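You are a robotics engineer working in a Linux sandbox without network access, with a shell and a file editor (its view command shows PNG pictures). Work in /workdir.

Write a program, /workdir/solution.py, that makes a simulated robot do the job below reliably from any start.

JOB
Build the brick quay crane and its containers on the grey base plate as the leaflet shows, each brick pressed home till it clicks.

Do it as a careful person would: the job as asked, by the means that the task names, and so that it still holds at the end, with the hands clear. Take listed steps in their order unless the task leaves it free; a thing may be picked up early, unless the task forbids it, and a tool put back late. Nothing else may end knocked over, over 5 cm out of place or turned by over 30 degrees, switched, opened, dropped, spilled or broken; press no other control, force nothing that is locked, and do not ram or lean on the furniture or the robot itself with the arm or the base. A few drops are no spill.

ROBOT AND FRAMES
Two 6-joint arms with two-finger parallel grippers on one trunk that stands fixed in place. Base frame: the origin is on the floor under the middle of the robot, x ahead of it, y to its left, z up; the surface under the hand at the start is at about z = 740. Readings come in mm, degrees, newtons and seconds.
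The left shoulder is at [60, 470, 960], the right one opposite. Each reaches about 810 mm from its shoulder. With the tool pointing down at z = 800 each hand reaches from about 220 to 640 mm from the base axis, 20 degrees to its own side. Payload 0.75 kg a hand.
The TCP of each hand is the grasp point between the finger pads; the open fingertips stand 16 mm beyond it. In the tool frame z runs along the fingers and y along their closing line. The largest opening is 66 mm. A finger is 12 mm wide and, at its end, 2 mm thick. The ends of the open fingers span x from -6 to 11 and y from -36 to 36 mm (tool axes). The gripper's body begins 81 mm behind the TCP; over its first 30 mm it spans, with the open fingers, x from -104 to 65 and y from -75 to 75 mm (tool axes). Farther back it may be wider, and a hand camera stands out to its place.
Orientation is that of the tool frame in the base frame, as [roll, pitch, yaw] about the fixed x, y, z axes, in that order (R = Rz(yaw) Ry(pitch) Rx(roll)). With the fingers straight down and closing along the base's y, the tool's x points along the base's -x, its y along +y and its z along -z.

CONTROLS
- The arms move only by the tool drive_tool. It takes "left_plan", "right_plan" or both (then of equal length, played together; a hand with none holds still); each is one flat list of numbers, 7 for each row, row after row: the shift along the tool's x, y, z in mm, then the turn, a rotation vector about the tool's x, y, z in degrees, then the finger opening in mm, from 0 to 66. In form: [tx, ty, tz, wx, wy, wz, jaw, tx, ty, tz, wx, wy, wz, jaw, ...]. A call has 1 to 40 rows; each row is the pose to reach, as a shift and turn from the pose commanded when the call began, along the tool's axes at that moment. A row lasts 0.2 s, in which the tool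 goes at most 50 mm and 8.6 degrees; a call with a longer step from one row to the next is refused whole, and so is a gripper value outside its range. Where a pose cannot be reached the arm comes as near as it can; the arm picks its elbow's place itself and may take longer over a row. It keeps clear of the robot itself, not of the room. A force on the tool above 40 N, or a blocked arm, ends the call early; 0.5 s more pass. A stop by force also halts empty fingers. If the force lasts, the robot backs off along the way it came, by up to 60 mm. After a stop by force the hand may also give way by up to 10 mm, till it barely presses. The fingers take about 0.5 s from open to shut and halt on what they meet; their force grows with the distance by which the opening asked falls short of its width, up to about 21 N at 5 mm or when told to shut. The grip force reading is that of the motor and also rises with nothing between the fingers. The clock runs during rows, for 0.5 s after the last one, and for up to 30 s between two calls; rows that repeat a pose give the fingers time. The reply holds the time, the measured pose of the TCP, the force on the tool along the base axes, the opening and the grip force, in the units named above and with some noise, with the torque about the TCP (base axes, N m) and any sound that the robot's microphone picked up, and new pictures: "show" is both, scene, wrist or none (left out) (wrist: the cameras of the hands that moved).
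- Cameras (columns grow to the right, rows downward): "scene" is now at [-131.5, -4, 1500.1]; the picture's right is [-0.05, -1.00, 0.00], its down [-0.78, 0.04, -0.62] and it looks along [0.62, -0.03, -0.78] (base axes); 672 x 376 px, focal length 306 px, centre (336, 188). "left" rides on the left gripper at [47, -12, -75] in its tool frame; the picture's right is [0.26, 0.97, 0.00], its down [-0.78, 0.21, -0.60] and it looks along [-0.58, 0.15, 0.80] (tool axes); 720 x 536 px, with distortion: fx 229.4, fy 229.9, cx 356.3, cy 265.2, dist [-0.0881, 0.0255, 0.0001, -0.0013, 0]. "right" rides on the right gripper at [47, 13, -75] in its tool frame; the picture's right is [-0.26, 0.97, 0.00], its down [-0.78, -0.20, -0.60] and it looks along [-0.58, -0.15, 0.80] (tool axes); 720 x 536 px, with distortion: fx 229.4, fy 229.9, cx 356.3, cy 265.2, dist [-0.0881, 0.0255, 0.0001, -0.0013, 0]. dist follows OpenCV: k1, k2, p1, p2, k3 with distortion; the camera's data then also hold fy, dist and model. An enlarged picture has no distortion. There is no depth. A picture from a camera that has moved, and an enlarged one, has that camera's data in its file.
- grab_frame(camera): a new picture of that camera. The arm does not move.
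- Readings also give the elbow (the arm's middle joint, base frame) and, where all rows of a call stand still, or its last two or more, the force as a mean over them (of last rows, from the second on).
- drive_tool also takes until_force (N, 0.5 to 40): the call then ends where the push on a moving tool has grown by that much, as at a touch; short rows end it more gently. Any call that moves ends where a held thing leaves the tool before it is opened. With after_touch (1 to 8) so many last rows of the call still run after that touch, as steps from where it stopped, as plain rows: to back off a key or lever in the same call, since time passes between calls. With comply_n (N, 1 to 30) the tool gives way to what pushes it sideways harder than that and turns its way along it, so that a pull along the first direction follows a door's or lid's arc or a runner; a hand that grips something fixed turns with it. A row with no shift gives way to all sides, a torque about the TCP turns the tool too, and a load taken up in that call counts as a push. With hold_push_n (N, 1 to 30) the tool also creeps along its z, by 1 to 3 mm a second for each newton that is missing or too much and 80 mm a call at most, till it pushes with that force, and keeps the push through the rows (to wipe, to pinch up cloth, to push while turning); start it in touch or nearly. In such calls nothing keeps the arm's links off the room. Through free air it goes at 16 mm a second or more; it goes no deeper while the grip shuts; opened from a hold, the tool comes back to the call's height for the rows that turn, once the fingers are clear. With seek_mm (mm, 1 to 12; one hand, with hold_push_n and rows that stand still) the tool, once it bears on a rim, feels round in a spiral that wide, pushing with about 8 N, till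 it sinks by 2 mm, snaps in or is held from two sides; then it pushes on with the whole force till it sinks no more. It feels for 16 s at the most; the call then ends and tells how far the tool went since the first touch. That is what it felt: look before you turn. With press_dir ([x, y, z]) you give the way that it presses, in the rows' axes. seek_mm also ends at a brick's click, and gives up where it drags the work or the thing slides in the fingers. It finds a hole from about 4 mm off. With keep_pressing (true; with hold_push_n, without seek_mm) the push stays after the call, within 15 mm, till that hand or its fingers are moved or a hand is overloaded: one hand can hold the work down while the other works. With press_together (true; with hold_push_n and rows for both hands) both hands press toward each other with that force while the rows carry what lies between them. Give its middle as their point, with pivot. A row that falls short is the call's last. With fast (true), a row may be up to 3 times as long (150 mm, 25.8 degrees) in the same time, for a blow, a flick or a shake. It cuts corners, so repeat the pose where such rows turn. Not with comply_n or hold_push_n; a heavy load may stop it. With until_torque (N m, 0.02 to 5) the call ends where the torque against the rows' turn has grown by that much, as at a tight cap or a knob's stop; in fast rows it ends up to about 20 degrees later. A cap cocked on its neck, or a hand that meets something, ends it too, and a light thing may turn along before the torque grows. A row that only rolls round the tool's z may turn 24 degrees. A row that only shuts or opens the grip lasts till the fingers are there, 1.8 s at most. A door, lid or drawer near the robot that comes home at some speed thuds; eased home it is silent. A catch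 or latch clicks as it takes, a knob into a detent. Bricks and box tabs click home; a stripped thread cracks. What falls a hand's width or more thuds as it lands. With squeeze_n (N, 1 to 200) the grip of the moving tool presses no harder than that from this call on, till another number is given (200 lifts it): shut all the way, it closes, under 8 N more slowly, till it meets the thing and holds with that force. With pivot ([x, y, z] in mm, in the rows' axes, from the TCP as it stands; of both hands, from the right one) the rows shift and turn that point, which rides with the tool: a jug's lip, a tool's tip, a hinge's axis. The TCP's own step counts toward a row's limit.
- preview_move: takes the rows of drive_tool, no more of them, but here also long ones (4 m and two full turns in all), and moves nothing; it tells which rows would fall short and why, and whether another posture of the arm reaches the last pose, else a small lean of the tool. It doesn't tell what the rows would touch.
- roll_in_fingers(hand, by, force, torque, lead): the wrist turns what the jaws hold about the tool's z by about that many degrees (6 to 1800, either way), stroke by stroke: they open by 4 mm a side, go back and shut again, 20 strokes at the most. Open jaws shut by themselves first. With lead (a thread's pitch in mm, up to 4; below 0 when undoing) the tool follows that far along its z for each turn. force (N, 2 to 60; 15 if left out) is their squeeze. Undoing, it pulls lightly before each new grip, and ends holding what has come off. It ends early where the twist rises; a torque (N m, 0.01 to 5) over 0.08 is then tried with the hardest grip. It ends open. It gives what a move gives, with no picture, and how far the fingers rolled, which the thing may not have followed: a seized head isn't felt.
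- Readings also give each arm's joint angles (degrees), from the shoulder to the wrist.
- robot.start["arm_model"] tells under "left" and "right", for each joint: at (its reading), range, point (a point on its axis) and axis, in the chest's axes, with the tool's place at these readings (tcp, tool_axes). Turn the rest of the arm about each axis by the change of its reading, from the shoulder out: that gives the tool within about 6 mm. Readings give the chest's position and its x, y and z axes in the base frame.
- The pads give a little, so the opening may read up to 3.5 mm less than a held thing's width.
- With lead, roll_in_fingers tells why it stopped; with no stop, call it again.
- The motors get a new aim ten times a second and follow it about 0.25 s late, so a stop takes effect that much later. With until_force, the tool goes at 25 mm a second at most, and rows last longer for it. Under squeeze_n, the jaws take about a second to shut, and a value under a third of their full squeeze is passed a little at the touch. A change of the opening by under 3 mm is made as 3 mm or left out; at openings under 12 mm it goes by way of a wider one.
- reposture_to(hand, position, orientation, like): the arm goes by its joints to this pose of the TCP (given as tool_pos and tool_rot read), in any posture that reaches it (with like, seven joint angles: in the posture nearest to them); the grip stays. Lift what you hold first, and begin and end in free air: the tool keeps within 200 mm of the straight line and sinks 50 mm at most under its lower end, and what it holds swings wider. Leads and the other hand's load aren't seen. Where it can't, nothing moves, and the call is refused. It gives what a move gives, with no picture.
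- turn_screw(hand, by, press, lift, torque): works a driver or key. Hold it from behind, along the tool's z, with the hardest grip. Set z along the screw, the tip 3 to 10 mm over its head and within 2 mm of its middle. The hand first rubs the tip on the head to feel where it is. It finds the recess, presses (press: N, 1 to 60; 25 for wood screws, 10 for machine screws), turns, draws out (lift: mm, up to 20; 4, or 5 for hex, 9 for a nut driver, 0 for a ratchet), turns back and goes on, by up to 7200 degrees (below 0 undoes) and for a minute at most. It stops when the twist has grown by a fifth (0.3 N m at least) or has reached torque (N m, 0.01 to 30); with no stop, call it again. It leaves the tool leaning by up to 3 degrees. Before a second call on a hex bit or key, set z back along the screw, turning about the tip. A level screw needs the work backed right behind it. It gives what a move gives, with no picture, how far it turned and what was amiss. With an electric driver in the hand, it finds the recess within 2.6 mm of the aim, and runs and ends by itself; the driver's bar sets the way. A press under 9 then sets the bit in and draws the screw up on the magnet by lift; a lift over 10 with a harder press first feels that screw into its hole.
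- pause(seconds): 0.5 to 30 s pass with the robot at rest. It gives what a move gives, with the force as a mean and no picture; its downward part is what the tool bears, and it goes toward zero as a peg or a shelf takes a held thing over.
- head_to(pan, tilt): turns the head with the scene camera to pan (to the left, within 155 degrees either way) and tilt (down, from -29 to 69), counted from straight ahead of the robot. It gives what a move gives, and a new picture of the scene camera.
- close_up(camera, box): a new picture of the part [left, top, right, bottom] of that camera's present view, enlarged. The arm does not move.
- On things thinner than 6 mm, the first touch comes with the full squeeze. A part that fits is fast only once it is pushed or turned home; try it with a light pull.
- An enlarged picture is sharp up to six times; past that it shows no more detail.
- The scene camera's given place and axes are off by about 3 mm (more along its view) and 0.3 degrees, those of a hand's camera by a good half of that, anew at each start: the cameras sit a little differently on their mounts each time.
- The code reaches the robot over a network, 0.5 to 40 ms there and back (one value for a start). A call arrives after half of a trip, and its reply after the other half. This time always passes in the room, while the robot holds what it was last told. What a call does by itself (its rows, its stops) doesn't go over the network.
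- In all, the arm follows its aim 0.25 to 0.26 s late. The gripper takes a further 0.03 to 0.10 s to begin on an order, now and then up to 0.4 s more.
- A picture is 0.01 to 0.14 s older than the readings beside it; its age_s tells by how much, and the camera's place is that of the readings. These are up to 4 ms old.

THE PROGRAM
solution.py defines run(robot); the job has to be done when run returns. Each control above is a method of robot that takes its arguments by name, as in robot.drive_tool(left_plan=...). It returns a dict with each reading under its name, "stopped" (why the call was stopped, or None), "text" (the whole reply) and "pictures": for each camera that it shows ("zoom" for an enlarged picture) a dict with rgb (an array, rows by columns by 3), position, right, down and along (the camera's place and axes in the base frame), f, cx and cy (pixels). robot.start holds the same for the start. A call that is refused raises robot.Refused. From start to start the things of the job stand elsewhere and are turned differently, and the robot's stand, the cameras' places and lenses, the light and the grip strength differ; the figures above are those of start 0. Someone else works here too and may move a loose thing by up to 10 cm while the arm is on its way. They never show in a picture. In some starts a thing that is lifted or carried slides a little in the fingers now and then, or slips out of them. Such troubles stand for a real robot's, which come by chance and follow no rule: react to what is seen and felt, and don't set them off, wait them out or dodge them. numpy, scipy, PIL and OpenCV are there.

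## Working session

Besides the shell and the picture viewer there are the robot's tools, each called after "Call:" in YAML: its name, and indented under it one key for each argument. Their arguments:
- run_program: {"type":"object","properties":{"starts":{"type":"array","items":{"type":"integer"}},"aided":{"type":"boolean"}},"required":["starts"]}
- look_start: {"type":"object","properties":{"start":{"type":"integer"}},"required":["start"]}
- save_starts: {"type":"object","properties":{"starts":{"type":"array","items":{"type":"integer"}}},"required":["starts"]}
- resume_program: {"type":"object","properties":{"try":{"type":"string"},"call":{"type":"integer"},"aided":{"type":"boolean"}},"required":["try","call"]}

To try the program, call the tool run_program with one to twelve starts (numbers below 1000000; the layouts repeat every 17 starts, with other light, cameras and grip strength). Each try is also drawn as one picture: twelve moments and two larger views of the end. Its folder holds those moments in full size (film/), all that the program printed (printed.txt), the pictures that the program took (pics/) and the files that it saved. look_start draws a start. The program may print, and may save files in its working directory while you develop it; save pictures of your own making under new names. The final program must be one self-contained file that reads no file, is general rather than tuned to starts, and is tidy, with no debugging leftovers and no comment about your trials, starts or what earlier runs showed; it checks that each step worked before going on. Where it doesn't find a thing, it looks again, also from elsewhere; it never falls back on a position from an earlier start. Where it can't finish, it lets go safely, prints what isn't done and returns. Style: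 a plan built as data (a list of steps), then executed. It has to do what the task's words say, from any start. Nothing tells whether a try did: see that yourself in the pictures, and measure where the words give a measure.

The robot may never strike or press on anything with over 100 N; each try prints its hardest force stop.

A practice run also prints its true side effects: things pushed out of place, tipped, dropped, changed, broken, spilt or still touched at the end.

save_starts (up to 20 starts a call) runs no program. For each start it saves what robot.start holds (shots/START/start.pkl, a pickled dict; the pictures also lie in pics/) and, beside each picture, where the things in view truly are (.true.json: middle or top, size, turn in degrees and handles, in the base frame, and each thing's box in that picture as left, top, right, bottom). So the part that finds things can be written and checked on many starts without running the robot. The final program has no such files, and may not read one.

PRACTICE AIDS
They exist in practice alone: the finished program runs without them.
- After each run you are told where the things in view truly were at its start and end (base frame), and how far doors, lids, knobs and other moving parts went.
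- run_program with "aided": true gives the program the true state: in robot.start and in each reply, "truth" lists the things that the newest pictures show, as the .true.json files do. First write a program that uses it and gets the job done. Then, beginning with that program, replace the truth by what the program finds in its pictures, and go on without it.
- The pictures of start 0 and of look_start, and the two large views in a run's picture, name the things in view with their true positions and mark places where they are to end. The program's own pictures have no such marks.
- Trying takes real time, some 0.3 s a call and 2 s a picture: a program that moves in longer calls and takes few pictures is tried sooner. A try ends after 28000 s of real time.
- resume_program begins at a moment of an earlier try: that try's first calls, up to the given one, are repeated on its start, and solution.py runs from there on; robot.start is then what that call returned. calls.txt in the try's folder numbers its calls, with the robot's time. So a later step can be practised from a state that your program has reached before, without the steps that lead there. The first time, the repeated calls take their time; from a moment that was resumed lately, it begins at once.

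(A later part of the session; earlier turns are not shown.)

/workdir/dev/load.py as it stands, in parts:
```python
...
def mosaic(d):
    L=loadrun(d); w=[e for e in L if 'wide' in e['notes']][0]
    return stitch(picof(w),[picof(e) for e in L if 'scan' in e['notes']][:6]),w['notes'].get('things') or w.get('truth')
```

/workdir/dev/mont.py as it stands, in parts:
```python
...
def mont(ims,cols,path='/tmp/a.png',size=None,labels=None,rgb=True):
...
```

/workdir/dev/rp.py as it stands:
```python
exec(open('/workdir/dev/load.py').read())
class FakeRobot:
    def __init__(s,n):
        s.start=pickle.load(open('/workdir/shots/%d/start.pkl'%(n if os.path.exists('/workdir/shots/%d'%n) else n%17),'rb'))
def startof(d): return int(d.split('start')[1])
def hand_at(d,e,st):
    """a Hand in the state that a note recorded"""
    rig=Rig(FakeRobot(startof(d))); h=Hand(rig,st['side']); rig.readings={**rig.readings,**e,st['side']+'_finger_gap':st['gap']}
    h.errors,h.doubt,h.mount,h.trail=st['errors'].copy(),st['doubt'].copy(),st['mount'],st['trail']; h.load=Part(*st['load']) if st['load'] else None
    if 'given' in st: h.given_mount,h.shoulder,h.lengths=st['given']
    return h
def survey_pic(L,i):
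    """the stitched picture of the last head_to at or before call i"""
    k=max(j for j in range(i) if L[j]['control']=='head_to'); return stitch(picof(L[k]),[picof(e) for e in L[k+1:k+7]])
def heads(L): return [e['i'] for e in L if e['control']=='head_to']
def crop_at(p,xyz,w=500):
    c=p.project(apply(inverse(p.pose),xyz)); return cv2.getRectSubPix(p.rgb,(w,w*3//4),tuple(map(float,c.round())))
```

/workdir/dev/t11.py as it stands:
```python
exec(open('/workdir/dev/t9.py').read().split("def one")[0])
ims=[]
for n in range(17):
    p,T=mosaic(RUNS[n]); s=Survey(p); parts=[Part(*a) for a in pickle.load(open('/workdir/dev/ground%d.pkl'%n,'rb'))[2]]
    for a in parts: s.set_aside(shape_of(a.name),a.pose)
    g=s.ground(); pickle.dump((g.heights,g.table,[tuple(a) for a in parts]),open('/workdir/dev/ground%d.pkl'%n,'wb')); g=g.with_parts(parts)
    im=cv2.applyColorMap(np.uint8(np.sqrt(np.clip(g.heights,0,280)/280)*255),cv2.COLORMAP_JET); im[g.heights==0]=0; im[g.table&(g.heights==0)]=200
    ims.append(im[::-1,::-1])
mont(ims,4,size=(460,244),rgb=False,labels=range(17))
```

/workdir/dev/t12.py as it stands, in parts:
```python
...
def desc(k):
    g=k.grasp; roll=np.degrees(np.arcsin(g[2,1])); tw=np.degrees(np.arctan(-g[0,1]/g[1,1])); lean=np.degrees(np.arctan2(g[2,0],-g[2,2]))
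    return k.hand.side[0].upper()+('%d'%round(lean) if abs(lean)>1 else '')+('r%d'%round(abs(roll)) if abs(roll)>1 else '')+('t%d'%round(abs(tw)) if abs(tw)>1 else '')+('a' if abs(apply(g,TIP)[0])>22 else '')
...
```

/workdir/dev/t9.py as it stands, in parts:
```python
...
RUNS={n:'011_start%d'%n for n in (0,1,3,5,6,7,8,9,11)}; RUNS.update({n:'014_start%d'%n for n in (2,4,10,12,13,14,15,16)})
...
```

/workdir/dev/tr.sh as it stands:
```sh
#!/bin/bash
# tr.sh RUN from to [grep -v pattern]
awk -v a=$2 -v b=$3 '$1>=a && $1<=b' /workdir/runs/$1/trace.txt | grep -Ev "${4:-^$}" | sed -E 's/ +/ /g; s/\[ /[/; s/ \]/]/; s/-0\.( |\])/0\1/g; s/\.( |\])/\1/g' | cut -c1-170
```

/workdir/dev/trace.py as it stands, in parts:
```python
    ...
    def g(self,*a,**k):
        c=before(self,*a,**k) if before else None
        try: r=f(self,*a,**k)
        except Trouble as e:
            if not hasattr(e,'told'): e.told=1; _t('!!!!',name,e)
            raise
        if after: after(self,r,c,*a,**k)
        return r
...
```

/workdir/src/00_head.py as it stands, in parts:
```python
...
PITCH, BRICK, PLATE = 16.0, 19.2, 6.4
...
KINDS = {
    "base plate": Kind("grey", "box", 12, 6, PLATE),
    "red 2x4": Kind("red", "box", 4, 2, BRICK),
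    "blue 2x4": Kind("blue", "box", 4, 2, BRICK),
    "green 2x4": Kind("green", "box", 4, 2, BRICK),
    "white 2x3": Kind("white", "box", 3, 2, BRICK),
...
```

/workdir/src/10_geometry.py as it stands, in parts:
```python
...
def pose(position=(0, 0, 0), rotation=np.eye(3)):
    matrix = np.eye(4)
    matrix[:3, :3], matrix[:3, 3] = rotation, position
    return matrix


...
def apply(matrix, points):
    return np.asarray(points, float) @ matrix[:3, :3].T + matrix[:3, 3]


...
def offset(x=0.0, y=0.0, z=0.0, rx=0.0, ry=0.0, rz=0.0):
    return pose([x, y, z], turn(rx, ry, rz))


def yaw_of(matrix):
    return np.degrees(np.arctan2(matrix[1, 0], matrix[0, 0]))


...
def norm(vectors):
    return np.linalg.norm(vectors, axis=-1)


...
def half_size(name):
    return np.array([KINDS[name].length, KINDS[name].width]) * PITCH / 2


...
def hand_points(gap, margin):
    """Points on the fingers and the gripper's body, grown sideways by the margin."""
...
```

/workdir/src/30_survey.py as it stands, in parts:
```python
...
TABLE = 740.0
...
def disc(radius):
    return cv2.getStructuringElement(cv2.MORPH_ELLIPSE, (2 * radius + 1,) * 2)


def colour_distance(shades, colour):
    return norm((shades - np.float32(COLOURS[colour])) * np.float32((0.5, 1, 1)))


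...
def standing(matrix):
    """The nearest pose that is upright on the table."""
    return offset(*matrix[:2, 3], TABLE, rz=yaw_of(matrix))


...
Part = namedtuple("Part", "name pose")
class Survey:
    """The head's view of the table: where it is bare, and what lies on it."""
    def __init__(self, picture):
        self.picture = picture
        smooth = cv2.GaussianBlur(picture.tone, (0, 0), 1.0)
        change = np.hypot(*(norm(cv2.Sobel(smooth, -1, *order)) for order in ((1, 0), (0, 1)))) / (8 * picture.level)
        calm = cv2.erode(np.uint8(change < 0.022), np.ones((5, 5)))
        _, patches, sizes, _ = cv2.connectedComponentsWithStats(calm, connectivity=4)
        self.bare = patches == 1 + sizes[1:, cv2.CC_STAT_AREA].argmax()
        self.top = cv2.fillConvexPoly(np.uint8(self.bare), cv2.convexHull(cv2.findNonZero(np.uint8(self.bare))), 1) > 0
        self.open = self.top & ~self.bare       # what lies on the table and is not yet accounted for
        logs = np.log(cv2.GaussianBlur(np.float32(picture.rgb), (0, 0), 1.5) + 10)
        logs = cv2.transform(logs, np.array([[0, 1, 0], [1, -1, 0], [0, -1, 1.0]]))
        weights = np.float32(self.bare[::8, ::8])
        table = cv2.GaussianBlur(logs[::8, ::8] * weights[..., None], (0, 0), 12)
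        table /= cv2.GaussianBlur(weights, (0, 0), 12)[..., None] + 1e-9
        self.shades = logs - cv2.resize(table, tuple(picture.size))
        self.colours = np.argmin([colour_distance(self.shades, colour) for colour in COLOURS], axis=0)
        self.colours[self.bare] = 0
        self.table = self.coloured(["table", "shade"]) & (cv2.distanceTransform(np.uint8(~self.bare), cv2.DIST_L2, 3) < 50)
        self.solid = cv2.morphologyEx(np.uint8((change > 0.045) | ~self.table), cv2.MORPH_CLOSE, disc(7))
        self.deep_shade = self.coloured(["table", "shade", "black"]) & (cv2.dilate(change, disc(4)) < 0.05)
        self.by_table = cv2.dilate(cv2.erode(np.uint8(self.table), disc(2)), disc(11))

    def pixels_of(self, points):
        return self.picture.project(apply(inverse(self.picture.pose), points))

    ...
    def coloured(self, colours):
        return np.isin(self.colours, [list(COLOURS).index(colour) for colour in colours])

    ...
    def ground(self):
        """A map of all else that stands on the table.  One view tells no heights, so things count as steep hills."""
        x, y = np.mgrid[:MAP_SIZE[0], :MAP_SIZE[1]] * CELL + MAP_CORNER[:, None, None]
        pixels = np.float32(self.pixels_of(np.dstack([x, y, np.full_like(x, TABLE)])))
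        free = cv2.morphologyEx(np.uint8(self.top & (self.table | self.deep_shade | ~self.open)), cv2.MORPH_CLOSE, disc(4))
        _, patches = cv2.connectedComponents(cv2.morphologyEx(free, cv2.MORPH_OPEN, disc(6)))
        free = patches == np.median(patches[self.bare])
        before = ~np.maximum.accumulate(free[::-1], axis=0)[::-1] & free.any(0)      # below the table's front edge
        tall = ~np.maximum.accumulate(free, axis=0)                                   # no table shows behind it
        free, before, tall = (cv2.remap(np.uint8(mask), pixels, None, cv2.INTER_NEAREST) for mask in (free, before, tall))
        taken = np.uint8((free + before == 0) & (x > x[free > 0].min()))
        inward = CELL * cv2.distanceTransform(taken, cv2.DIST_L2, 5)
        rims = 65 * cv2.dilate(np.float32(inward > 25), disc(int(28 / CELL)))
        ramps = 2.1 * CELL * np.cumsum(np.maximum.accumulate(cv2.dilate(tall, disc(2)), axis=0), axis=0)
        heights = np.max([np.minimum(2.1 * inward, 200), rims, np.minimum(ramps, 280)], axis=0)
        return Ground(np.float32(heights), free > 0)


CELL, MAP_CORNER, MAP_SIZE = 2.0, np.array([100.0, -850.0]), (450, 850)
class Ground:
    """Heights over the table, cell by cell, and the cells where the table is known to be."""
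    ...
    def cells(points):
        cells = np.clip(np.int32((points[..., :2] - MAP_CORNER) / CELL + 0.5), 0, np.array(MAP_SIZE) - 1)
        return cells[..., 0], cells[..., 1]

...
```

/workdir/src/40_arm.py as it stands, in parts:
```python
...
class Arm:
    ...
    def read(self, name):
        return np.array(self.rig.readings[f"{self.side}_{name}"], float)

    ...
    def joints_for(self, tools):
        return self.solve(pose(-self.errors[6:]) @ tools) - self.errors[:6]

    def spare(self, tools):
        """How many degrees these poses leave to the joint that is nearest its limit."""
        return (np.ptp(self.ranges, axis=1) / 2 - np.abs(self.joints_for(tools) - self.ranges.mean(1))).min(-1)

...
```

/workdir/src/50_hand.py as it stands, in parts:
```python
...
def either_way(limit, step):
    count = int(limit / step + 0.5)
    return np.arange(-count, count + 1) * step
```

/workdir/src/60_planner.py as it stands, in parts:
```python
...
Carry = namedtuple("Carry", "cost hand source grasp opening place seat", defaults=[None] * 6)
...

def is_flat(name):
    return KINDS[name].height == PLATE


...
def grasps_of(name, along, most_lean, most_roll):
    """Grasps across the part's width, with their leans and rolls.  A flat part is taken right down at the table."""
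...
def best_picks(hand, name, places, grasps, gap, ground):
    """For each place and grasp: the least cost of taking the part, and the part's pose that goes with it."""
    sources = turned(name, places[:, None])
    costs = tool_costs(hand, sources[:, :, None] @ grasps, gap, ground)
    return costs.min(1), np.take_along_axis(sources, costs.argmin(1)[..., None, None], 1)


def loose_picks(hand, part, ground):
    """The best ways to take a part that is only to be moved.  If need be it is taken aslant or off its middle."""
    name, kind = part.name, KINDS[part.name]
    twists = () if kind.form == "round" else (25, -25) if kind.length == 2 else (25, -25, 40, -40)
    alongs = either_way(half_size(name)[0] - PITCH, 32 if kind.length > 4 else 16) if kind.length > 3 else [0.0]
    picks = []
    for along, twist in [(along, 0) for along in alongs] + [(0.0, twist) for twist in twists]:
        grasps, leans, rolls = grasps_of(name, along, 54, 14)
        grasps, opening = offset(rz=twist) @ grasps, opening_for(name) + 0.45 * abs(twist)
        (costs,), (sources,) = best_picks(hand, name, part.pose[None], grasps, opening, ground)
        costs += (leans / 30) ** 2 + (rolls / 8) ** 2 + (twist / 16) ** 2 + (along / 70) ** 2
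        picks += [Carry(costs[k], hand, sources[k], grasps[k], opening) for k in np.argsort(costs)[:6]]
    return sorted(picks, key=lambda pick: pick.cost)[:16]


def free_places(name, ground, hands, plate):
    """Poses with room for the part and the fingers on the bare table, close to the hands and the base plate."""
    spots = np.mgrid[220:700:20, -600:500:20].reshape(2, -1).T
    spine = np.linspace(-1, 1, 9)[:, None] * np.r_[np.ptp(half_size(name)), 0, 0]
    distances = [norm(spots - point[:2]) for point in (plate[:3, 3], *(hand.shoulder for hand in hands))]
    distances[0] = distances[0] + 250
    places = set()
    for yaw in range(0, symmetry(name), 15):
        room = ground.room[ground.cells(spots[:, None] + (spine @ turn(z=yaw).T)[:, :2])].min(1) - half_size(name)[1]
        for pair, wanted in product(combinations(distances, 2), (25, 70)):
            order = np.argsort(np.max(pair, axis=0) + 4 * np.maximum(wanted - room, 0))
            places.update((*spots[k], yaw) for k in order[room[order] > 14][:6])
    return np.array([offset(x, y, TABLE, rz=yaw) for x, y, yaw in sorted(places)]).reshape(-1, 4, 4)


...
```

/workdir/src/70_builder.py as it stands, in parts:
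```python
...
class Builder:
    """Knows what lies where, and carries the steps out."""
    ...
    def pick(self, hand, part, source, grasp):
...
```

View /tmp/a.png

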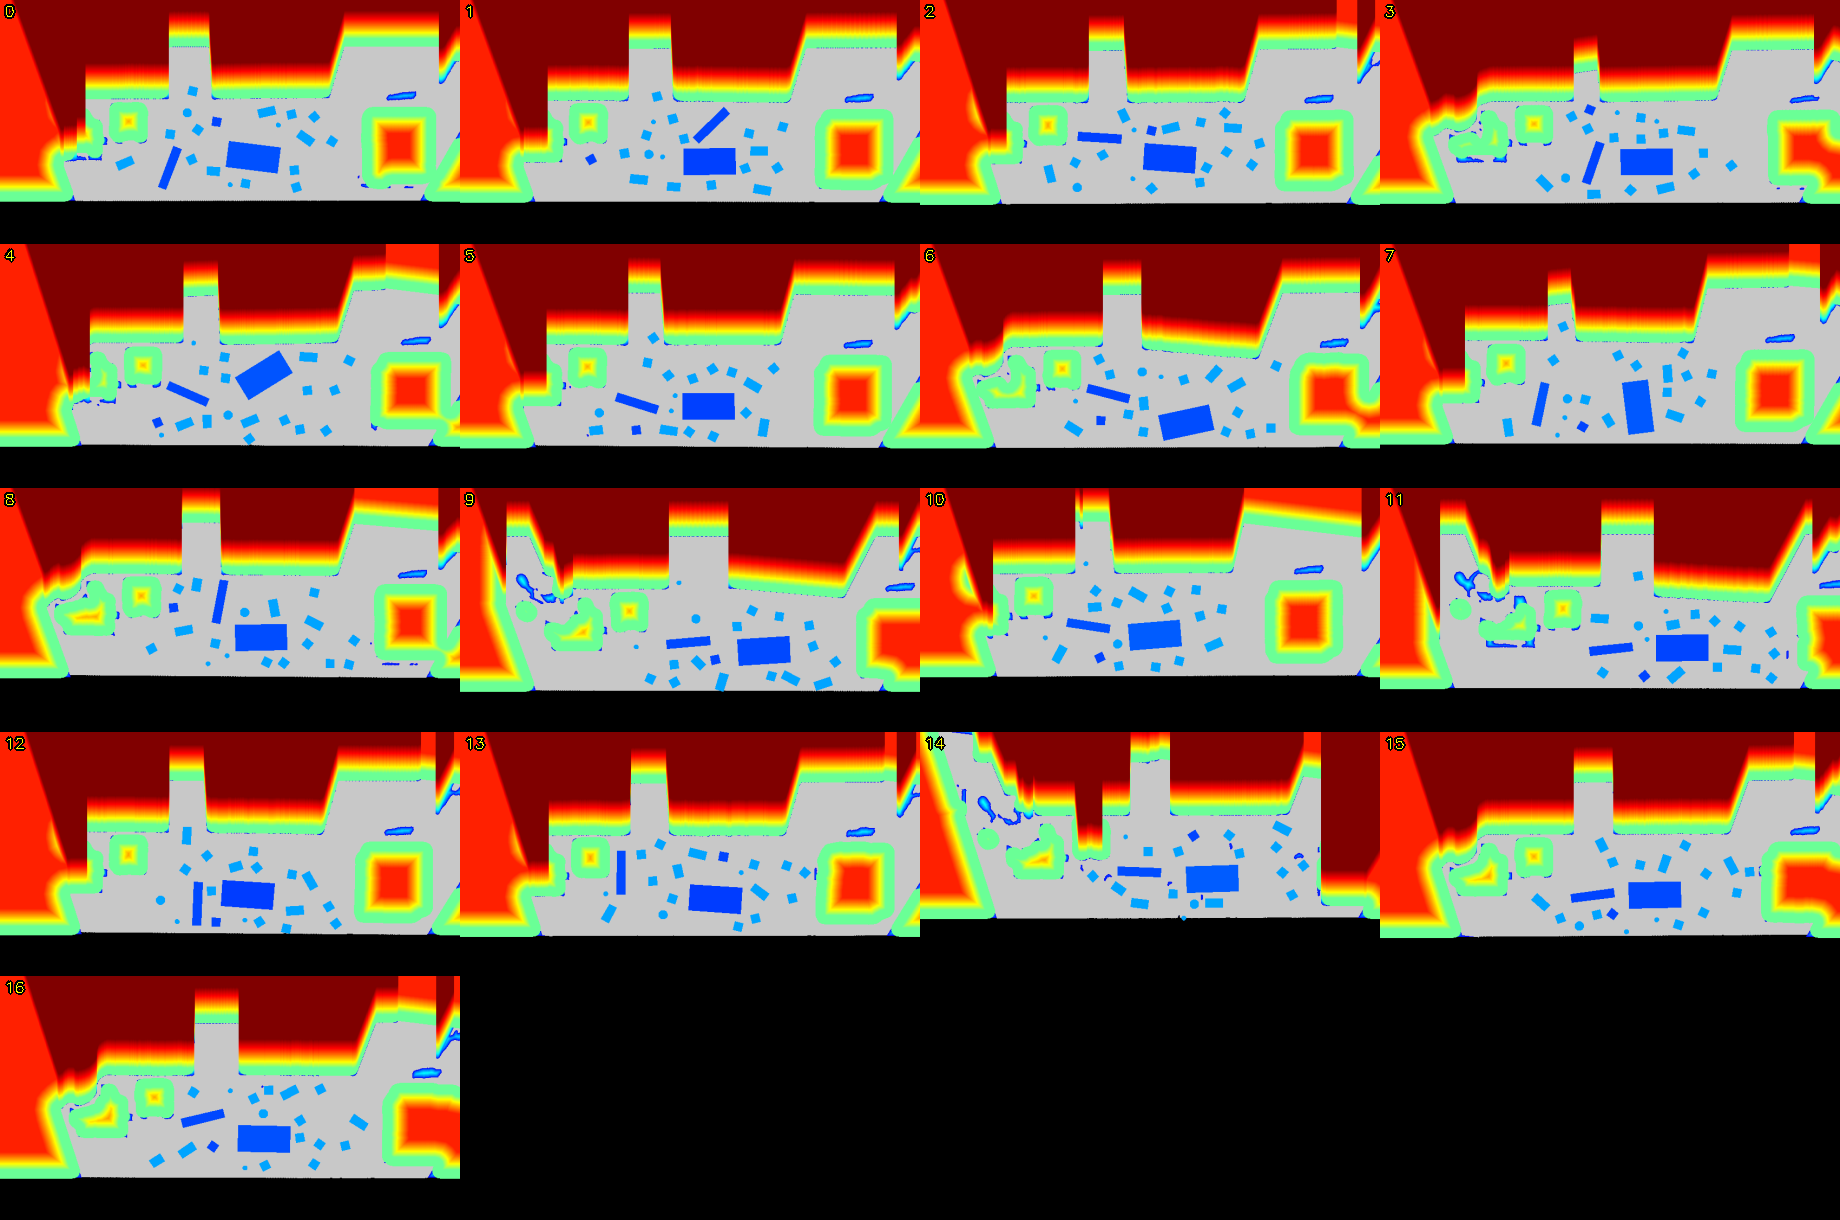

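```bash
cd /workdir && python3 - <<'EOF'
p='src/30_survey.py'; s=open(p).read()
s=s.replace("""        calm = cv2.erode(np.uint8(change < 0.022), np.ones((5, 5)))
        _, patches, sizes, _ = cv2.connectedComponentsWithStats(calm, connectivity=4)
        self.bare = patches == 1 + sizes[1:, cv2.CC_STAT_AREA].argmax()
""","""        self.bare = largest_patch(cv2.dilate(change, np.ones((5, 5))) < 0.022)
""")
s=s.replace("""self.coloured(["table", "shade", "black"]) & (cv2.dilate(change, disc(4)) < 0.05)""","""largest_patch(self.coloured(["table", "shade", "black"]) & (cv2.dilate(change, disc(4)) < 0.05))""")
s=s.replace("""def colour_distance(""","""def largest_patch(mask):
    _, patches, sizes, _ = cv2.connectedComponentsWithStats(np.uint8(mask), connectivity=4)
    return patches == 1 + sizes[1:, cv2.CC_STAT_AREA].argmax()


def colour_distance(""")
s=s.replace("""        _, patches = cv2.connectedComponents(cv2.morphologyEx(free, cv2.MORPH_OPEN, disc(6)))
        free = patches == np.median(patches[self.bare])
""","""        free = largest_patch(cv2.morphologyEx(free, cv2.MORPH_OPEN, disc(6)))
""")
open(p,'w').write(s)
EOF
python3 dev/t11.py; cat > dev/t13.py <<'EOF'
exec(open('/workdir/dev/t12.py').read().split('def one')[0])
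for n,nm,xy in ((7,'yellow 2x2',(694,171)),(7,'blue slope',(600,0)),(9,'orange lamp',(649,39)),(10,'black bollard',(719,235)),(10,'red 2x4',(600,0)),(11,'red 2x2',(674,-104))):
    h,t,parts=pickle.load(open('/workdir/dev/ground%d.pkl'%n,'rb')); parts=[Part(a,standing(b)) for a,b in parts]; P=parts.pop().pose
    B=Builder(FakeRobot(n)); B.bare_ground=Ground(h,t); B.plate=P; B.loose=parts
    part=min([q for q in parts if q.name==nm],key=lambda q:norm(q.pose[:2,3]-xy)); g=B.ground(part)
    print(n,nm,part.pose[:2,3],yaw_of(part.pose))
    for hd in B.hands:
        k=loose_picks(hd,part,g)[0]; T=k.source@k.grasp
        if k.cost==np.inf: print('  ',hd.side,'r',norm(part.pose[:2,3]-hd.shoulder[:2]),'inf'); continue
        pts=hand_points(k.opening,2); w=apply(T,pts); d=(TABLE+g.heights[g.cells(w)]-w[:,2])*(g.heights[g.cells(w)]>0)
        print('  ',desc(k),'cost %.1f'%k.cost,'r %.0f'%norm(part.pose[:2,3]-hd.shoulder[:2]),'spare %.1f'%hd.spare(T),hd.joints_for(T).round(0),[(tuple(pts[i].round().astype(int).tolist()),int(d[i])) for i in np.argsort(-d)[:5] if d[i]>0])
print(B.hands[0].ranges)
EOF
python3 dev/t13.py
```

```text
7 yellow 2x2 [694.08 171.9 ] 23.686558122158164
   L-30r14t25 cost 25.6 r 701 spare 1.3 [-27.  80.  25.   6.  42.  15.] [((18, 61, -31), 70), ((32, 59, -52), 17), ((21, 79, -72), 11)]
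   right r 902.4145374123999 inf
7 blue slope [587.61 -30.43] -62.747638199813885
   L-54r7 cost 7.1 r 727 spare 1.2 [-40.  80.  36. -54.  18.  72.] []
   R-30r14t25 cost 11.3 r 687 spare 1.8 [ 34.  79.  26.  24.  49. -74.] [((18, -61, -31), 5)]
9 orange lamp [649.16  39.75] -0.8782499040856852
   L-48r14 cost 22.7 r 729 spare 2.8 [-37.  78.  36.   9.  16.   8.] [((15, 37, -14), 30), ((18, 47, -31), 19), ((32, 45, -52), 16), ((3, 47, -31), 11)]
   right r 779.1291771715235 inf
10 black bollard [719.52 235.37] -6.1777699491178
   L-42r14 cost 6.3 r 700 spare 3.0 [-26.  78.  34.  41.  37. -82.] []
   right r 965.8126028841889 inf
10 red 2x4 [605.96  44.26] 59.59101189261677
   L-42r7t40 cost 11.2 r 692 spare 1.4 [-30.  80.  30. -41.  44.  76.] []
   R-48r14 cost 10.1 r 750 spare 1.0 [ 42.  80.  33.  13.  18. -35.] [((71, 0, -67), 4)]
11 red 2x2 [ 674.19 -104.6 ] 11.126069696011905
   left r 841.2026347386603 inf
   R-54r7 cost 25.2 r 715 spare 2.2 [ 38.  79.  38. -65.  28.  73.] [((18, -55, -31), 57), ((32, -53, -52), 29), ((21, -79, -72), 6), ((-25, -79, -72), 0)]
[[-175.   175. ]
 [ -92.8   81.2]
 [  10.   166.8]
 [-175.   175. ]
 [  10.   126. ]
 [-175.   175. ]]
```

```bash
cd /workdir && python3 - <<'EOF'
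p='src/30_survey.py'; s=open(p).read()
s=s.replace("np.float32(inward > 25)","np.float32((inward > 25) & (tall == 0))")
open(p,'w').write(s)
p='src/60_planner.py'; s=open(p).read()
a=s.index("def loose_picks"); b=s.index("def free_places")
s=s[:a]+'''def loose_picks(hand, part, ground):
    """The best ways to take a part that is only to be moved.  If need be it is taken aslant or off its middle."""
    name, kind = part.name, KINDS[part.name]
    twists = () if kind.form == "round" else (22, -22) if kind.form == "slope" else (22, -22, 42, -42)
    alongs = either_way(half_size(name)[0] - PITCH, 32 if kind.length > 4 else 16) if kind.length > 3 else [0.0]
    options = [(along, 0, 16) for along in alongs] + [(0.0, twist, 10) for twist in (0, *twists)]
    picks = []
    for along, twist, room in options:
        grasps, leans, rolls = grasps_of(name, along, 54, 14)
        grasps, opening = offset(rz=twist) @ grasps, min(round(span_of(name, twist)) + room, 66)
        (costs,), (sources,) = best_picks(hand, name, part.pose[None], grasps, opening, ground)
        costs += (leans / 30) ** 2 + (rolls / 8) ** 2 + abs(twist) / 12 + (along / 70) ** 2 + (16 - room) / 8
        picks += [Carry(costs[k], hand, sources[k], grasps[k], opening) for k in np.argsort(costs)[:6]]
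    return sorted(picks, key=lambda pick: pick.cost)[:16]


'''+s[b:]
s=s.replace('''def is_flat(name):''','''def span_of(name, twist):
    """How wide a part is between fingers that are turned against it by this much."""
    length, width = 2 * half_size(name)
    across, along = np.cos(np.radians(twist)), abs(np.sin(np.radians(twist)))
    return min((width + 20 * along) / across, width * across + length * along)


def is_flat(name):''')
open(p,'w').write(s)
EOF
python3 dev/t11.py; python3 dev/t13.py
```

```text
7 yellow 2x2 [694.08 171.9 ] 23.686558122158164
   L-48r14t22 cost 19.7 r 701 spare 7.8 [-29.  73.  48.  52.  18. -82.] [((-16, 57, -31), 26), ((3, 57, -31), 11), ((10, -30, 16), 4), ((-4, -26, 16), 3), ((-4, -30, 16), 3)]
   right r 902.4145374123999 inf
7 blue slope [587.61 -30.43] -62.747638199813885
   L-54r7 cost 7.1 r 727 spare 1.2 [-40.  80.  36. -54.  18.  72.] []
   R36r14t22 cost 9.2 r 687 spare 1.5 [32. 80. 29. 36. 49. 93.] []
9 orange lamp [649.16  39.75] -0.8782499040856852
   L-54r7 cost 8.8 r 729 spare 1.7 [-41.  80.  37.  57.  19. -76.] [((-6, 34, -14), 0)]
   right r 779.1291771715235 inf
10 black bollard [719.52 235.37] -6.1777699491178
   L-42r7 cost 3.9 r 700 spare 5.0 [-24.  76.  37.  34.  31. -60.] []
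   right r 965.8126028841889 inf
10 red 2x4 [605.96  44.26] 59.59101189261677
   L-42r7t42 cost 8.6 r 692 spare 2.5 [-31.  79.  32. -41.  42.  75.] []
   R-48r14 cost 10.1 r 750 spare 1.0 [ 42.  80.  33.  13.  18. -35.] [((71, 0, -67), 4)]
11 red 2x2 [ 674.19 -104.6 ] 11.126069696011905
   left r 841.2026347386603 inf
   R-54r7 cost 9.4 r 715 spare 2.2 [ 38.  79.  38. -65.  28.  73.] [((32, -50, -52), 2), ((-25, -79, -72), 0)]
[[-175.   175. ]
 [ -92.8   81.2]
 [  10.   166.8]
 [-175.   175. ]
 [  10.   126. ]
 [-175.   175. ]]
```

```bash
cd /workdir && cat > /tmp/v.py <<'EOF'
exec(open('/workdir/dev/t12.py').read().split('def one')[0])
ims=[]
for n,nm,xy in ((7,'yellow 2x2',(694,171)),(9,'orange lamp',(649,39)),(11,'red 2x2',(674,-104))):
    h,t,parts=pickle.load(open('/workdir/dev/ground%d.pkl'%n,'rb')); parts=[Part(a,standing(b)) for a,b in parts]; P=parts.pop().pose
    B=Builder(FakeRobot(n)); B.bare_ground=Ground(h,t); B.plate=P; B.loose=parts
    part=min([q for q in parts if q.name==nm],key=lambda q:norm(q.pose[:2,3]-xy)); g=B.ground()
    im=cv2.applyColorMap(np.uint8(np.sqrt(np.clip(g.heights,0,280)/280)*255),cv2.COLORMAP_JET); im[g.heights==0]=200
    im=cv2.resize(im,None,fx=4,fy=4,interpolation=0)
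    k=min([loose_picks(hd,part,B.ground(part))[0] for hd in B.hands],key=lambda k:k.cost)
    for q in (apply(k.source@k.grasp,hand_points(k.opening,0))[:,:2]-MAP_CORNER)*2+2: cv2.circle(im,(int(q[1]),int(q[0])),2,(0,0,0),-1)
    c=np.int32((np.array(xy)-MAP_CORNER)*2); ims.append(im[c[0]-350:c[0]+150,c[1]-250:c[1]+250][::-1,::-1])
mont(ims,3,rgb=False)
EOF
python3 /tmp/v.py
```

```text
(no output)
```

View /tmp/a.png

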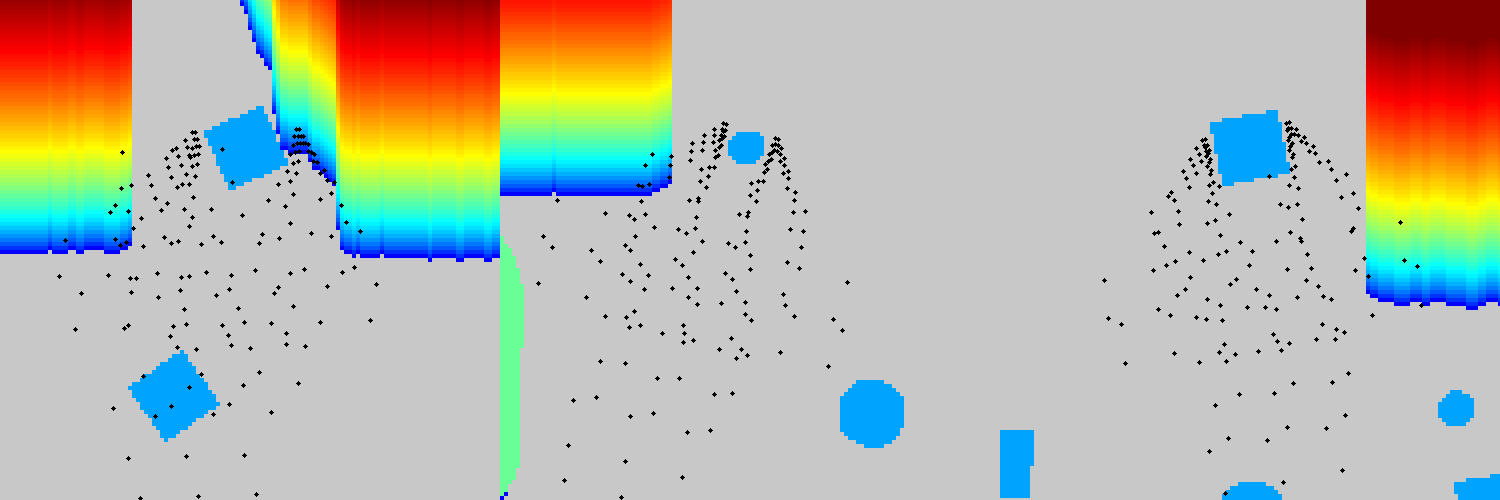

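```bash
cd /workdir && cat > /tmp/v.py <<'EOF'
exec(open('/workdir/dev/t9.py').read().split("def one")[0])
p,T=mosaic(RUNS[7]); s=Survey(p)
smooth = cv2.GaussianBlur(p.tone, (0, 0), 1.0)
change = np.hypot(*(norm(cv2.Sobel(smooth, -1, *order)) for order in ((1, 0), (0, 1)))) / (8 * p.level)
c=s.pixels_of(np.array([694,171,740.])).astype(int); sl=np.s_[max(c[1]-200,0):c[1]+100,c[0]-200:c[0]+200]
pal=np.uint8([(200,200,200),(120,120,120),(160,130,160),(255,255,255),(0,0,0),(0,120,160),(0,0,255),(0,255,0),(255,0,0),(255,128,0),(255,255,0)])
mont([p.rgb[sl],pal[s.colours[sl]],np.uint8(np.clip(change[sl]*2500,0,255)),np.uint8(s.deep_shade[sl]*120+s.bare[sl]*120)],2,size=(600,400))
print(s.shades[c[1]-80,c[0]+20],p.rgb[c[1]-80,c[0]+20])
EOF
python3 /tmp/v.py
```

```text
[-0.72  0.08 -0.07] [62 65 63]
```

View /tmp/a.png

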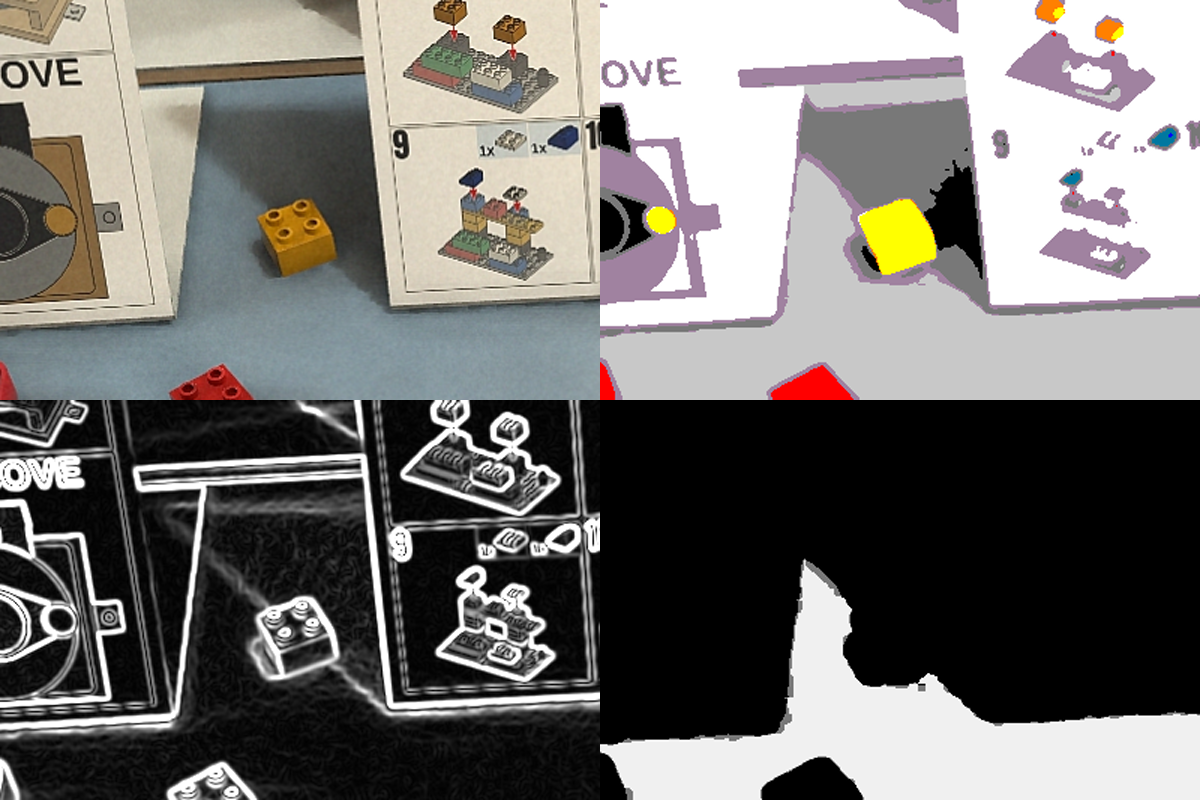

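```bash
cd /workdir && python3 - <<'EOF'
p='src/30_survey.py'; s=open(p).read()
s=s.replace("""        self.deep_shade = largest_patch(self.coloured(["table", "shade", "black"]) & (cv2.dilate(change, disc(4)) < 0.05))
""","""        soft = cv2.dilate(change, disc(4)) < 0.06
        self.deep_shade = largest_patch(soft & self.coloured(["table", "shade", "grey", "black"]))
""")
open(p,'w').write(s)
EOF
python3 dev/t11.py; python3 dev/t13.py | head -3; python3 dev/t12.py
```

```text
7 yellow 2x2 [694.08 171.9 ] 23.686558122158164
   L-48r14t22 cost 19.4 r 701 spare 7.8 [-29.  73.  48.  52.  18. -82.] [((-16, 57, -31), 26), ((3, 57, -31), 11), ((15, -47, -14), 1)]
   right r 902.4145374123999 inf
 0 18s R12r7>R R R R-6 L36>R L12 R12 R-6 R R-6 L>R L>R6 R-6 L>R R L-24>R L>R-6 L-12>R R 
 1 16s R-6 R L6>R L12 L>R L6 R R-6 R [yellow beam]L-24a>R-6 L36r7(yellow 2x2 7)>R6 R R-6 L>R R L>R L-24r7>R-6 L>R L>R 
 2 8s R-12 R R6 R-12 R L6 L18r7>R R-12 R [white roof]L24>R-6 R L>R6 R-6 L>R R R L18 L>R L12>R 
 3 11s R R R R R12 L>R R R R R L-12>R L>R R L6>R R L24>R L30>R L>R R-36>R 
 4 11s R R L24>R6 R-12 R-6 L>R L>R R-12 R-6 R-12 L36r7>R-6 L6a(yellow beam 14)>L6a(yellow beam 14)>L6a(yellow beam 14)>L6a(yellow beam 14)>L6a(yellow beam 14)>L6a(yellow beam 14)>L6a(yellow beam 14)>L6a(yellow beam 14)><no good way is found for the yellow beam>R-12 L6(red 2x2 7)>R-6(red 2x2 4) R-6(clear 2x2 5) L>R-6 L24(blue slope 10)>L30(blue slope 6) R-6(black drum 4) L>R6 
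 5 17s R R R18 L12 L-36r7>R L6 L>R R-6 R R-6 R-12 [blue slope]R-24r7>L18 R-6 L18 R L>R R-6 L18 R12 
 6 6s R R R12 R-6 R12 L-12 R6 R R R L6>R L>R R L>R R L>R R L24>R L>R 
 7 8s R R L>R R R-12 L6>R R R R L>R L-48r14t22(yellow 2x2 22)>R L>R R L>R R R-12 L-48r14(blue slope 10)>R L>R L>R 
 8 11s R R R R-6 L>R L>R L30>R R-6 R R-6 L-18r7>R L24a>R [black drum]R12r7>R-6 R18 R L>R R R R12 
 9 11s R R L>R R L>R R R R R R R R6 R R R R R-6 R18(black drum 3) L-54r7(orange lamp 12)>R 
10 14s L-42r7t42(red 2x4 11)>L R L-42r7>R L6 R-12 L L>R L6 R12 R>L6 R18 L18 R18>L6 L18 R42>R6 L>R6 L12 L18 L>R6 
11 10s R R R R R L-12r7>R R R R R R R R R-54r7(red 2x2 13)>R R R R R R 
12 25s R R L>R L12 R L12 R18r7>R R-6 R R-6 L-12>R L18 R-6 L18 R12 R R-18 L>R R 
13 5s R24>R R R R R12 L6 L12>R R R R L-18>R L12a>R R L>R R R6 L12 R12 L>R 
14 7s R R L30>R R R12 R L>R R R R L>R L12>R R L36r7>R R12 R-18 R R R 
15 20s R R R R R L>R R-48r7(white 2x3 7)>R R R R R18(yellow 2x2 3) R12 R L>R R R R6 L>R R 
16 11s R R R R R L18 L>R R R R R12 L>R R R12 R R-12 Lr7>R R R-36>R 
```

View /tmp/a.png

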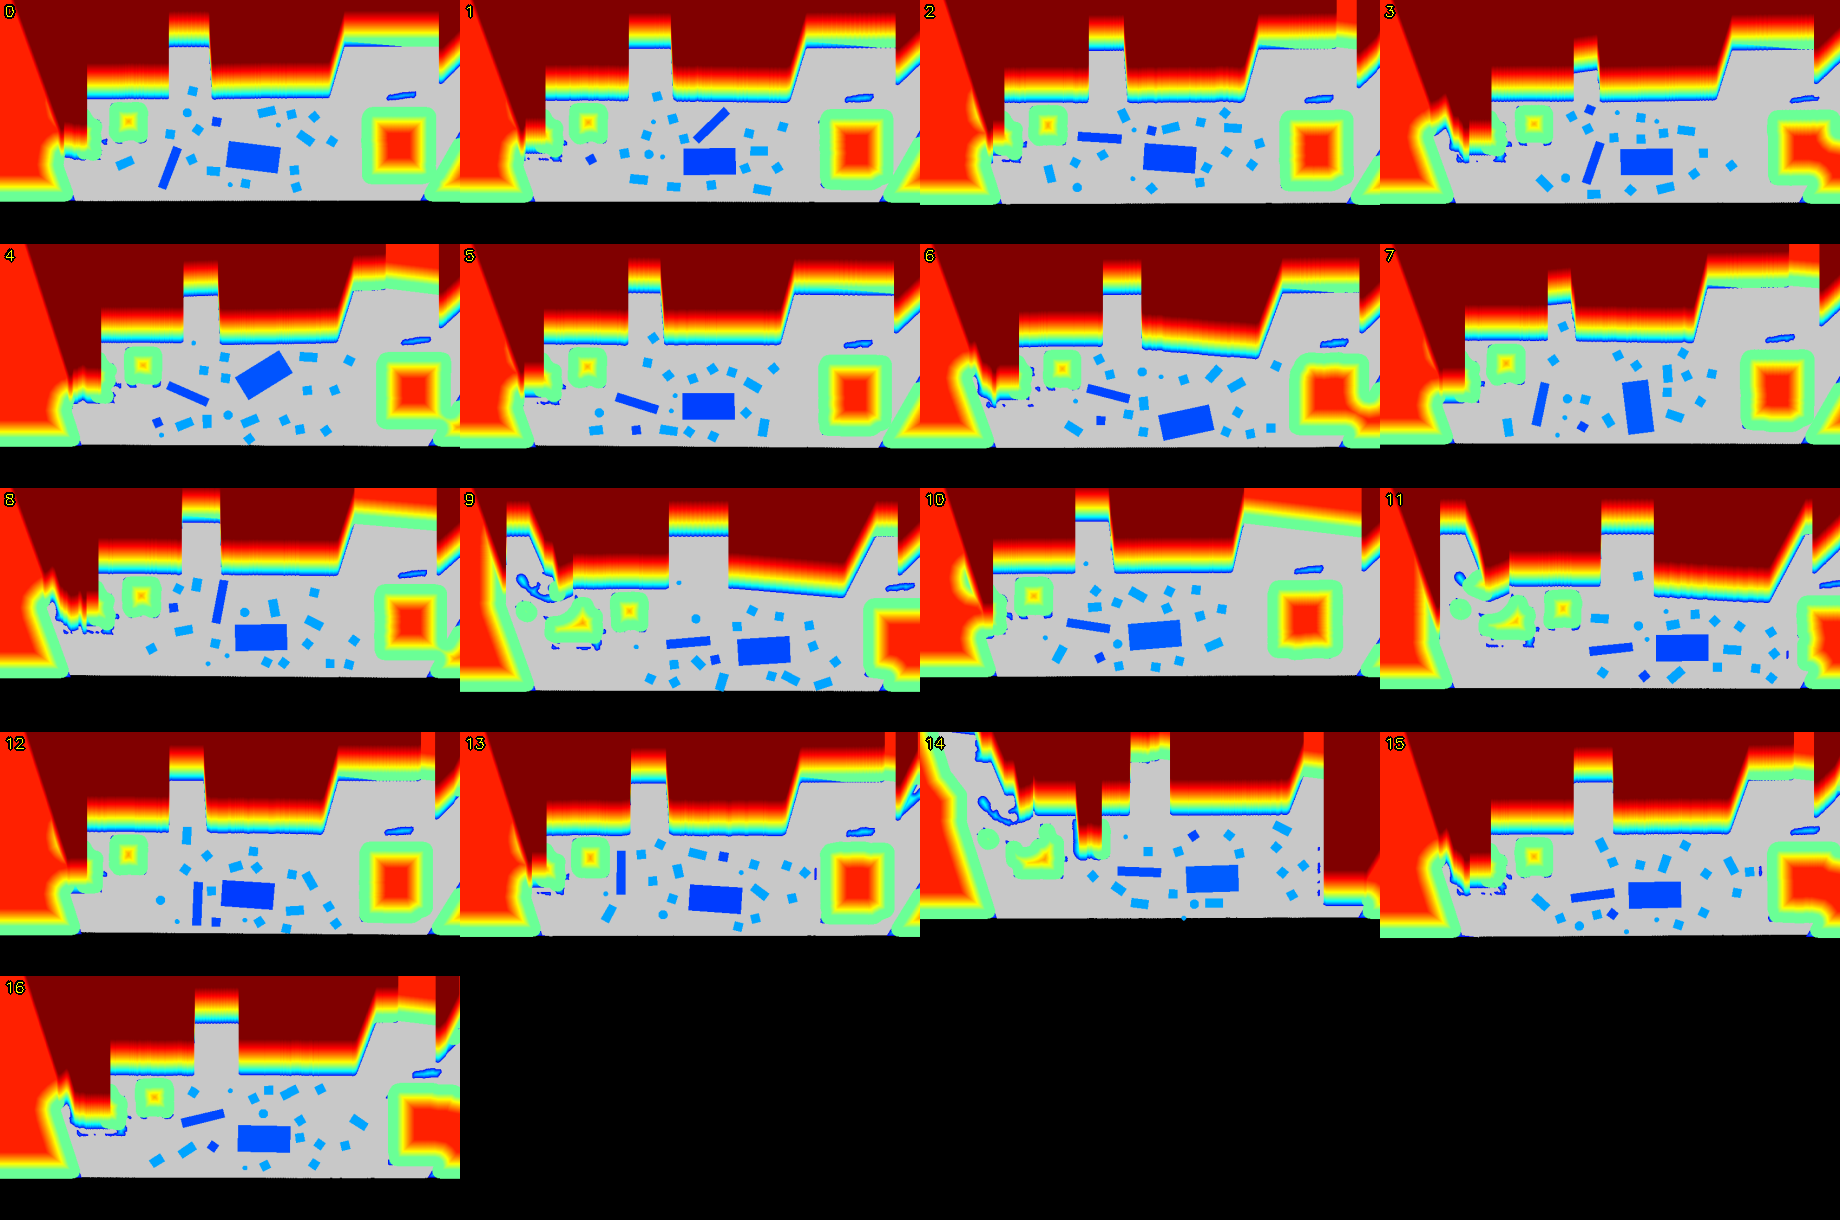

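```bash
cd /workdir && grep -h ">>" runs/018*/trace.txt runs/017*/trace.txt | grep -v "\['heard: click'\]" | cut -c1-420 | sed -E 's/^ *[0-9]+ +//' | sort | uniq -c | sort -rn | head -20; grep -h '!!!!' runs/018*/trace.txt | cut -c1-300; python3 - <<'EOF'
import pickle
L=pickle.load(open('/workdir/runs/018_start14/log.pkl','rb'))
ks=set()
for e in L: ks|=set(e)
print(ks)
EOF
```

```text
      1 >> ['stopped in row 8 (right hand): the force on the tool passed its limit at 40 N (the readings are from after the stop); the commanded pose is now the measured one']
      1 >> ['stopped in row 6 (right hand): the force on the tool passed its limit at 40 N (the readings are from after the stop); the commanded pose is now the measured one']
      1 >> ['stopped in row 4 (left hand): the force on the tool passed its limit at 42 N (the readings are from after the stop); the commanded pose is now the measured one']
      1 >> ['stopped in row 11 (right hand): the force on the tool passed its limit at 40 N (the readings are from after the stop); the commanded pose is now the measured one']
      1 >> ['heard: click, click']
      1 >> ["left hand out of reach, approached as far as the arm can: row 3 (row 3: the arm would meet the robot's body; short by 15.0 mm and 4.0 degrees)"]
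      1 >> ["left hand out of reach, approached as far as the arm can: row 3 (row 3: the arm would meet the robot's body; short by 11.0 mm and 1.0 degrees)"]
      1 >> ["left hand out of reach, approached as far as the arm can: row 2 (row 2: the arm would meet the robot's body; short by 4.0 mm and 1.0 degrees)"]
      1 >> ["left hand out of reach, approached as far as the arm can: row 1 (row 1: the arm would meet the robot's body; short by 3.0 mm and 0.0 degrees)"]
 493 !!!! put_down something lies where the white roof was to be put down
 497 !!!! survey the left arm fell short
 368 !!!! descend the right arm stopped: stopped in row 8 (right hand): the force on the tool passed its limit at 40 N (the readings are from after the stop); the commanded pose is now the measured one
 603 !!!! descend the right arm stopped: stopped in row 11 (right hand): the force on the tool passed its limit at 40 N (the readings are from after the stop); the commanded pose is now the measured one
  85 !!!! put_down something lies where the black bollard was to be put down
  88 !!!! survey the left arm fell short
 102 !!!! put_down something lies where the black bollard was to be put down
 105 !!!! survey the left arm fell short
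 119 !!!! put_down something lies where the black bollard was to be put down
 122 !!!! survey the left arm fell short
 339 !!!! press the right arm stopped: stopped in row 6 (right hand): the force on the tool passed its limit at 40 N (the readings are from after the stop); the commanded pose is now the measured one
 449 !!!! pick the fingers do not get down beside the blue slope
 517 !!!! build no black drum is to be seen
 540 !!!! build no black drum is to be seen
 561 !!!! build no black drum is to be seen
 582 !!!! build no black drum is to be seen
 603 !!!! build no black drum is to be seen
  95 !!!! pick the black 2x2 is not where it was
 401 !!!! find_plate the base plate is not where it was
 424 !!!! survey the base plate is not to be seen
 445 !!!! survey the base plate is not to be seen
 466 !!!! survey the base plate is not to be seen
 487 !!!! survey the base plate is not to be seen
 508 !!!! survey the base plate is not to be seen
 255 !!!! pick the yellow 2x2 is not where it was
 376 !!!! press the left arm stopped: stopped in row 4 (left hand): the force on the tool passed its limit at 42 N (the readings are from after the stop); the commanded pose is now the measured one
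 380 !!!! descend the left arm cannot reach that far
 530 !!!! build no blue slope is to be seen
 553 !!!! build no blue slope is to be seen
 574 !!!! build no blue slope is to be seen
 595 !!!! build no blue slope is to be seen
 616 !!!! build no blue slope is to be seen
 171 !!!! pick the white 2x3 is not where it was
{'stopped', 'left_tool_pos', 'left_elbow', '6.77 times; it has an f, cx and cy of its own', 'left_gripper_force', 'pictures', 'truth', 'right_finger_gap', 'right_joint angles', 'heard', 'right_elbow', 'right_wrist_torque', 'left hand out of reach, approached as far as the arm can', 'left_wrist_force', 'left_wrist_torque', '2.56 times; it has an f, cx and cy of its own', '2.46 times; it has an f, cx and cy of its own', 'notes', 'right_wrist_force', 'extra', 'chest axes', 'head pan, tilt', '2.47 times; it has an f, cx and cy of its own', '2.45 times; it has an f, cx and cy of its own', '2.55 times; it has an f, cx and cy of its own', 'left_joint angles', 'args', "left joints allow a turn about the tool's z of", 'right_mean force', "right joints allow a turn about the tool's z of", 'right_tool_rot', '5.51 times; it has an f, cx and cy of its own', 'left_finger_gap', 'left_mean force', 'right_tool_pos', 't', 'chest position', 'left_tool_rot', 'control', '1.39 times; it has an f, cx and cy of its own', 'right_gripper_force'}
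```

```bash
cd /workdir && grep -l "368 !!!!" runs/018*/trace.txt; grep -l "603 !!!! descend" runs/018*/trace.txt; dev/tr.sh 018_start12 350 372 'locate|load'; echo; dev/tr.sh 018_start12 592 604; echo; dev/tr.sh 018_start16 436 450
```

```text
runs/018_start12/trace.txt
runs/018_start12/trace.txt
 351 rivals [738, 217, 106, 195, 198]
 353 descend miss [-0.4 0.8 1.2] Fz 3.70
 353 rel [-0.4 0.7 3.8 -0.2 -0.3 0.1] miss 0.85
 355 rel [-0.7 1.3 3.8 -0.3 -0.2 0.2] miss 1.57
 356 descend miss [-0.4 0 0.8] Fz 1.70
 356 rel [-0.5 0 3.4 -0.1 0.2 0] miss 0.47
 358 rel [0 -0.1 3.5 -0.1 0.2 -0.1] miss 0.13
 359 >> ['heard: click']
 359 press 12 moved [-0.6 0.4 -4] F [1.1 -0.9 12 ]
 360 press 0 moved [0.2 0.2 0.1] F [8.7 -17.4 1]
 364 fitted True
 364 == STEP 10 yellow 2x2 t=569
 364 pick right yellow 2x2 [298.6 -109.4 31.5] tilt 0
 368 >> ['stopped in row 8 (right hand): the force on the tool passed its limit at 40 N (the readings are from after the stop); the commanded pose is now the measured one
 368 !!!! descend the right arm stopped: stopped in row 8 (right hand): the force on the tool passed its limit at 40 N (the readings are from after the stop); the command

 592 load 0.63 179 [-0.1 0 0.1 0 0.2 0] gap 30.40
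 592 rel [0.1 -0.3 3.4 0.3 0.1 -0.1] miss 0.30
 593 >> ['heard: click']
 593 press 12 moved [-0.4 -0.4 -3.9] F [10.9 -12.7 18.8]
 594 press 0 moved [0.2 0.1 0.1] F [11.1 -14.7 5.3]
 595 locate 0.70 1762 [0.1 0 0 0.1 -0.1 0]
 596 load 0.65 178 [-0.1 0 -0.1 0.1 0.7 0] gap 30.40
 598 fitted True
 598 == STEP 18 orange lamp t=973
 598 pick right orange lamp [301.5 -56.5 30] tilt 6
 602 locate 0.83 113 [-2.9 4.2 0.1 0.1 -0.1 0]
 603 >> ['stopped in row 11 (right hand): the force on the tool passed its limit at 40 N (the readings are from after the stop); the commanded pose is now the measured on
 603 !!!! descend the right arm stopped: stopped in row 11 (right hand): the force on the tool passed its limit at 40 N (the readings are from after the stop); the comman

 436 press 0 moved [0 0 0] F [6 4.9 1.6]
 437 locate 0.75 1302 [0.4 -0.4 0.1 0 0.2 0]
 438 load 0.70 182 [0 0 0 0 0 0] gap 30.70
 440 fitted True
 440 == STEP 16 blue slope t=703
 440 pick left blue slope [569.7 134.3 -122.3] tilt 7
 443 locate 0.63 210 [-0.9 -3.7 0 0 0.2 0.5]
 444 descend miss [-5 -1.3 -3.6] Fz 9.90
 445 locate 0.60 210 [0.2 0.2 0.3 -0.1 0.3 -0.1]
 446 descend miss [-0.3 0.2 -3.6] Fz 7.40
 447 locate 0.62 210 [-0.1 -0.1 0.3 -0.1 0.3 0]
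 448 descend miss [-0.9 -0.2 -3.8] Fz 3.80
 449 locate 0.63 210 [0.1 -0.3 0.3 -0.1 0.3 0.1]
 449 !!!! pick the fingers do not get down beside the blue slope
```

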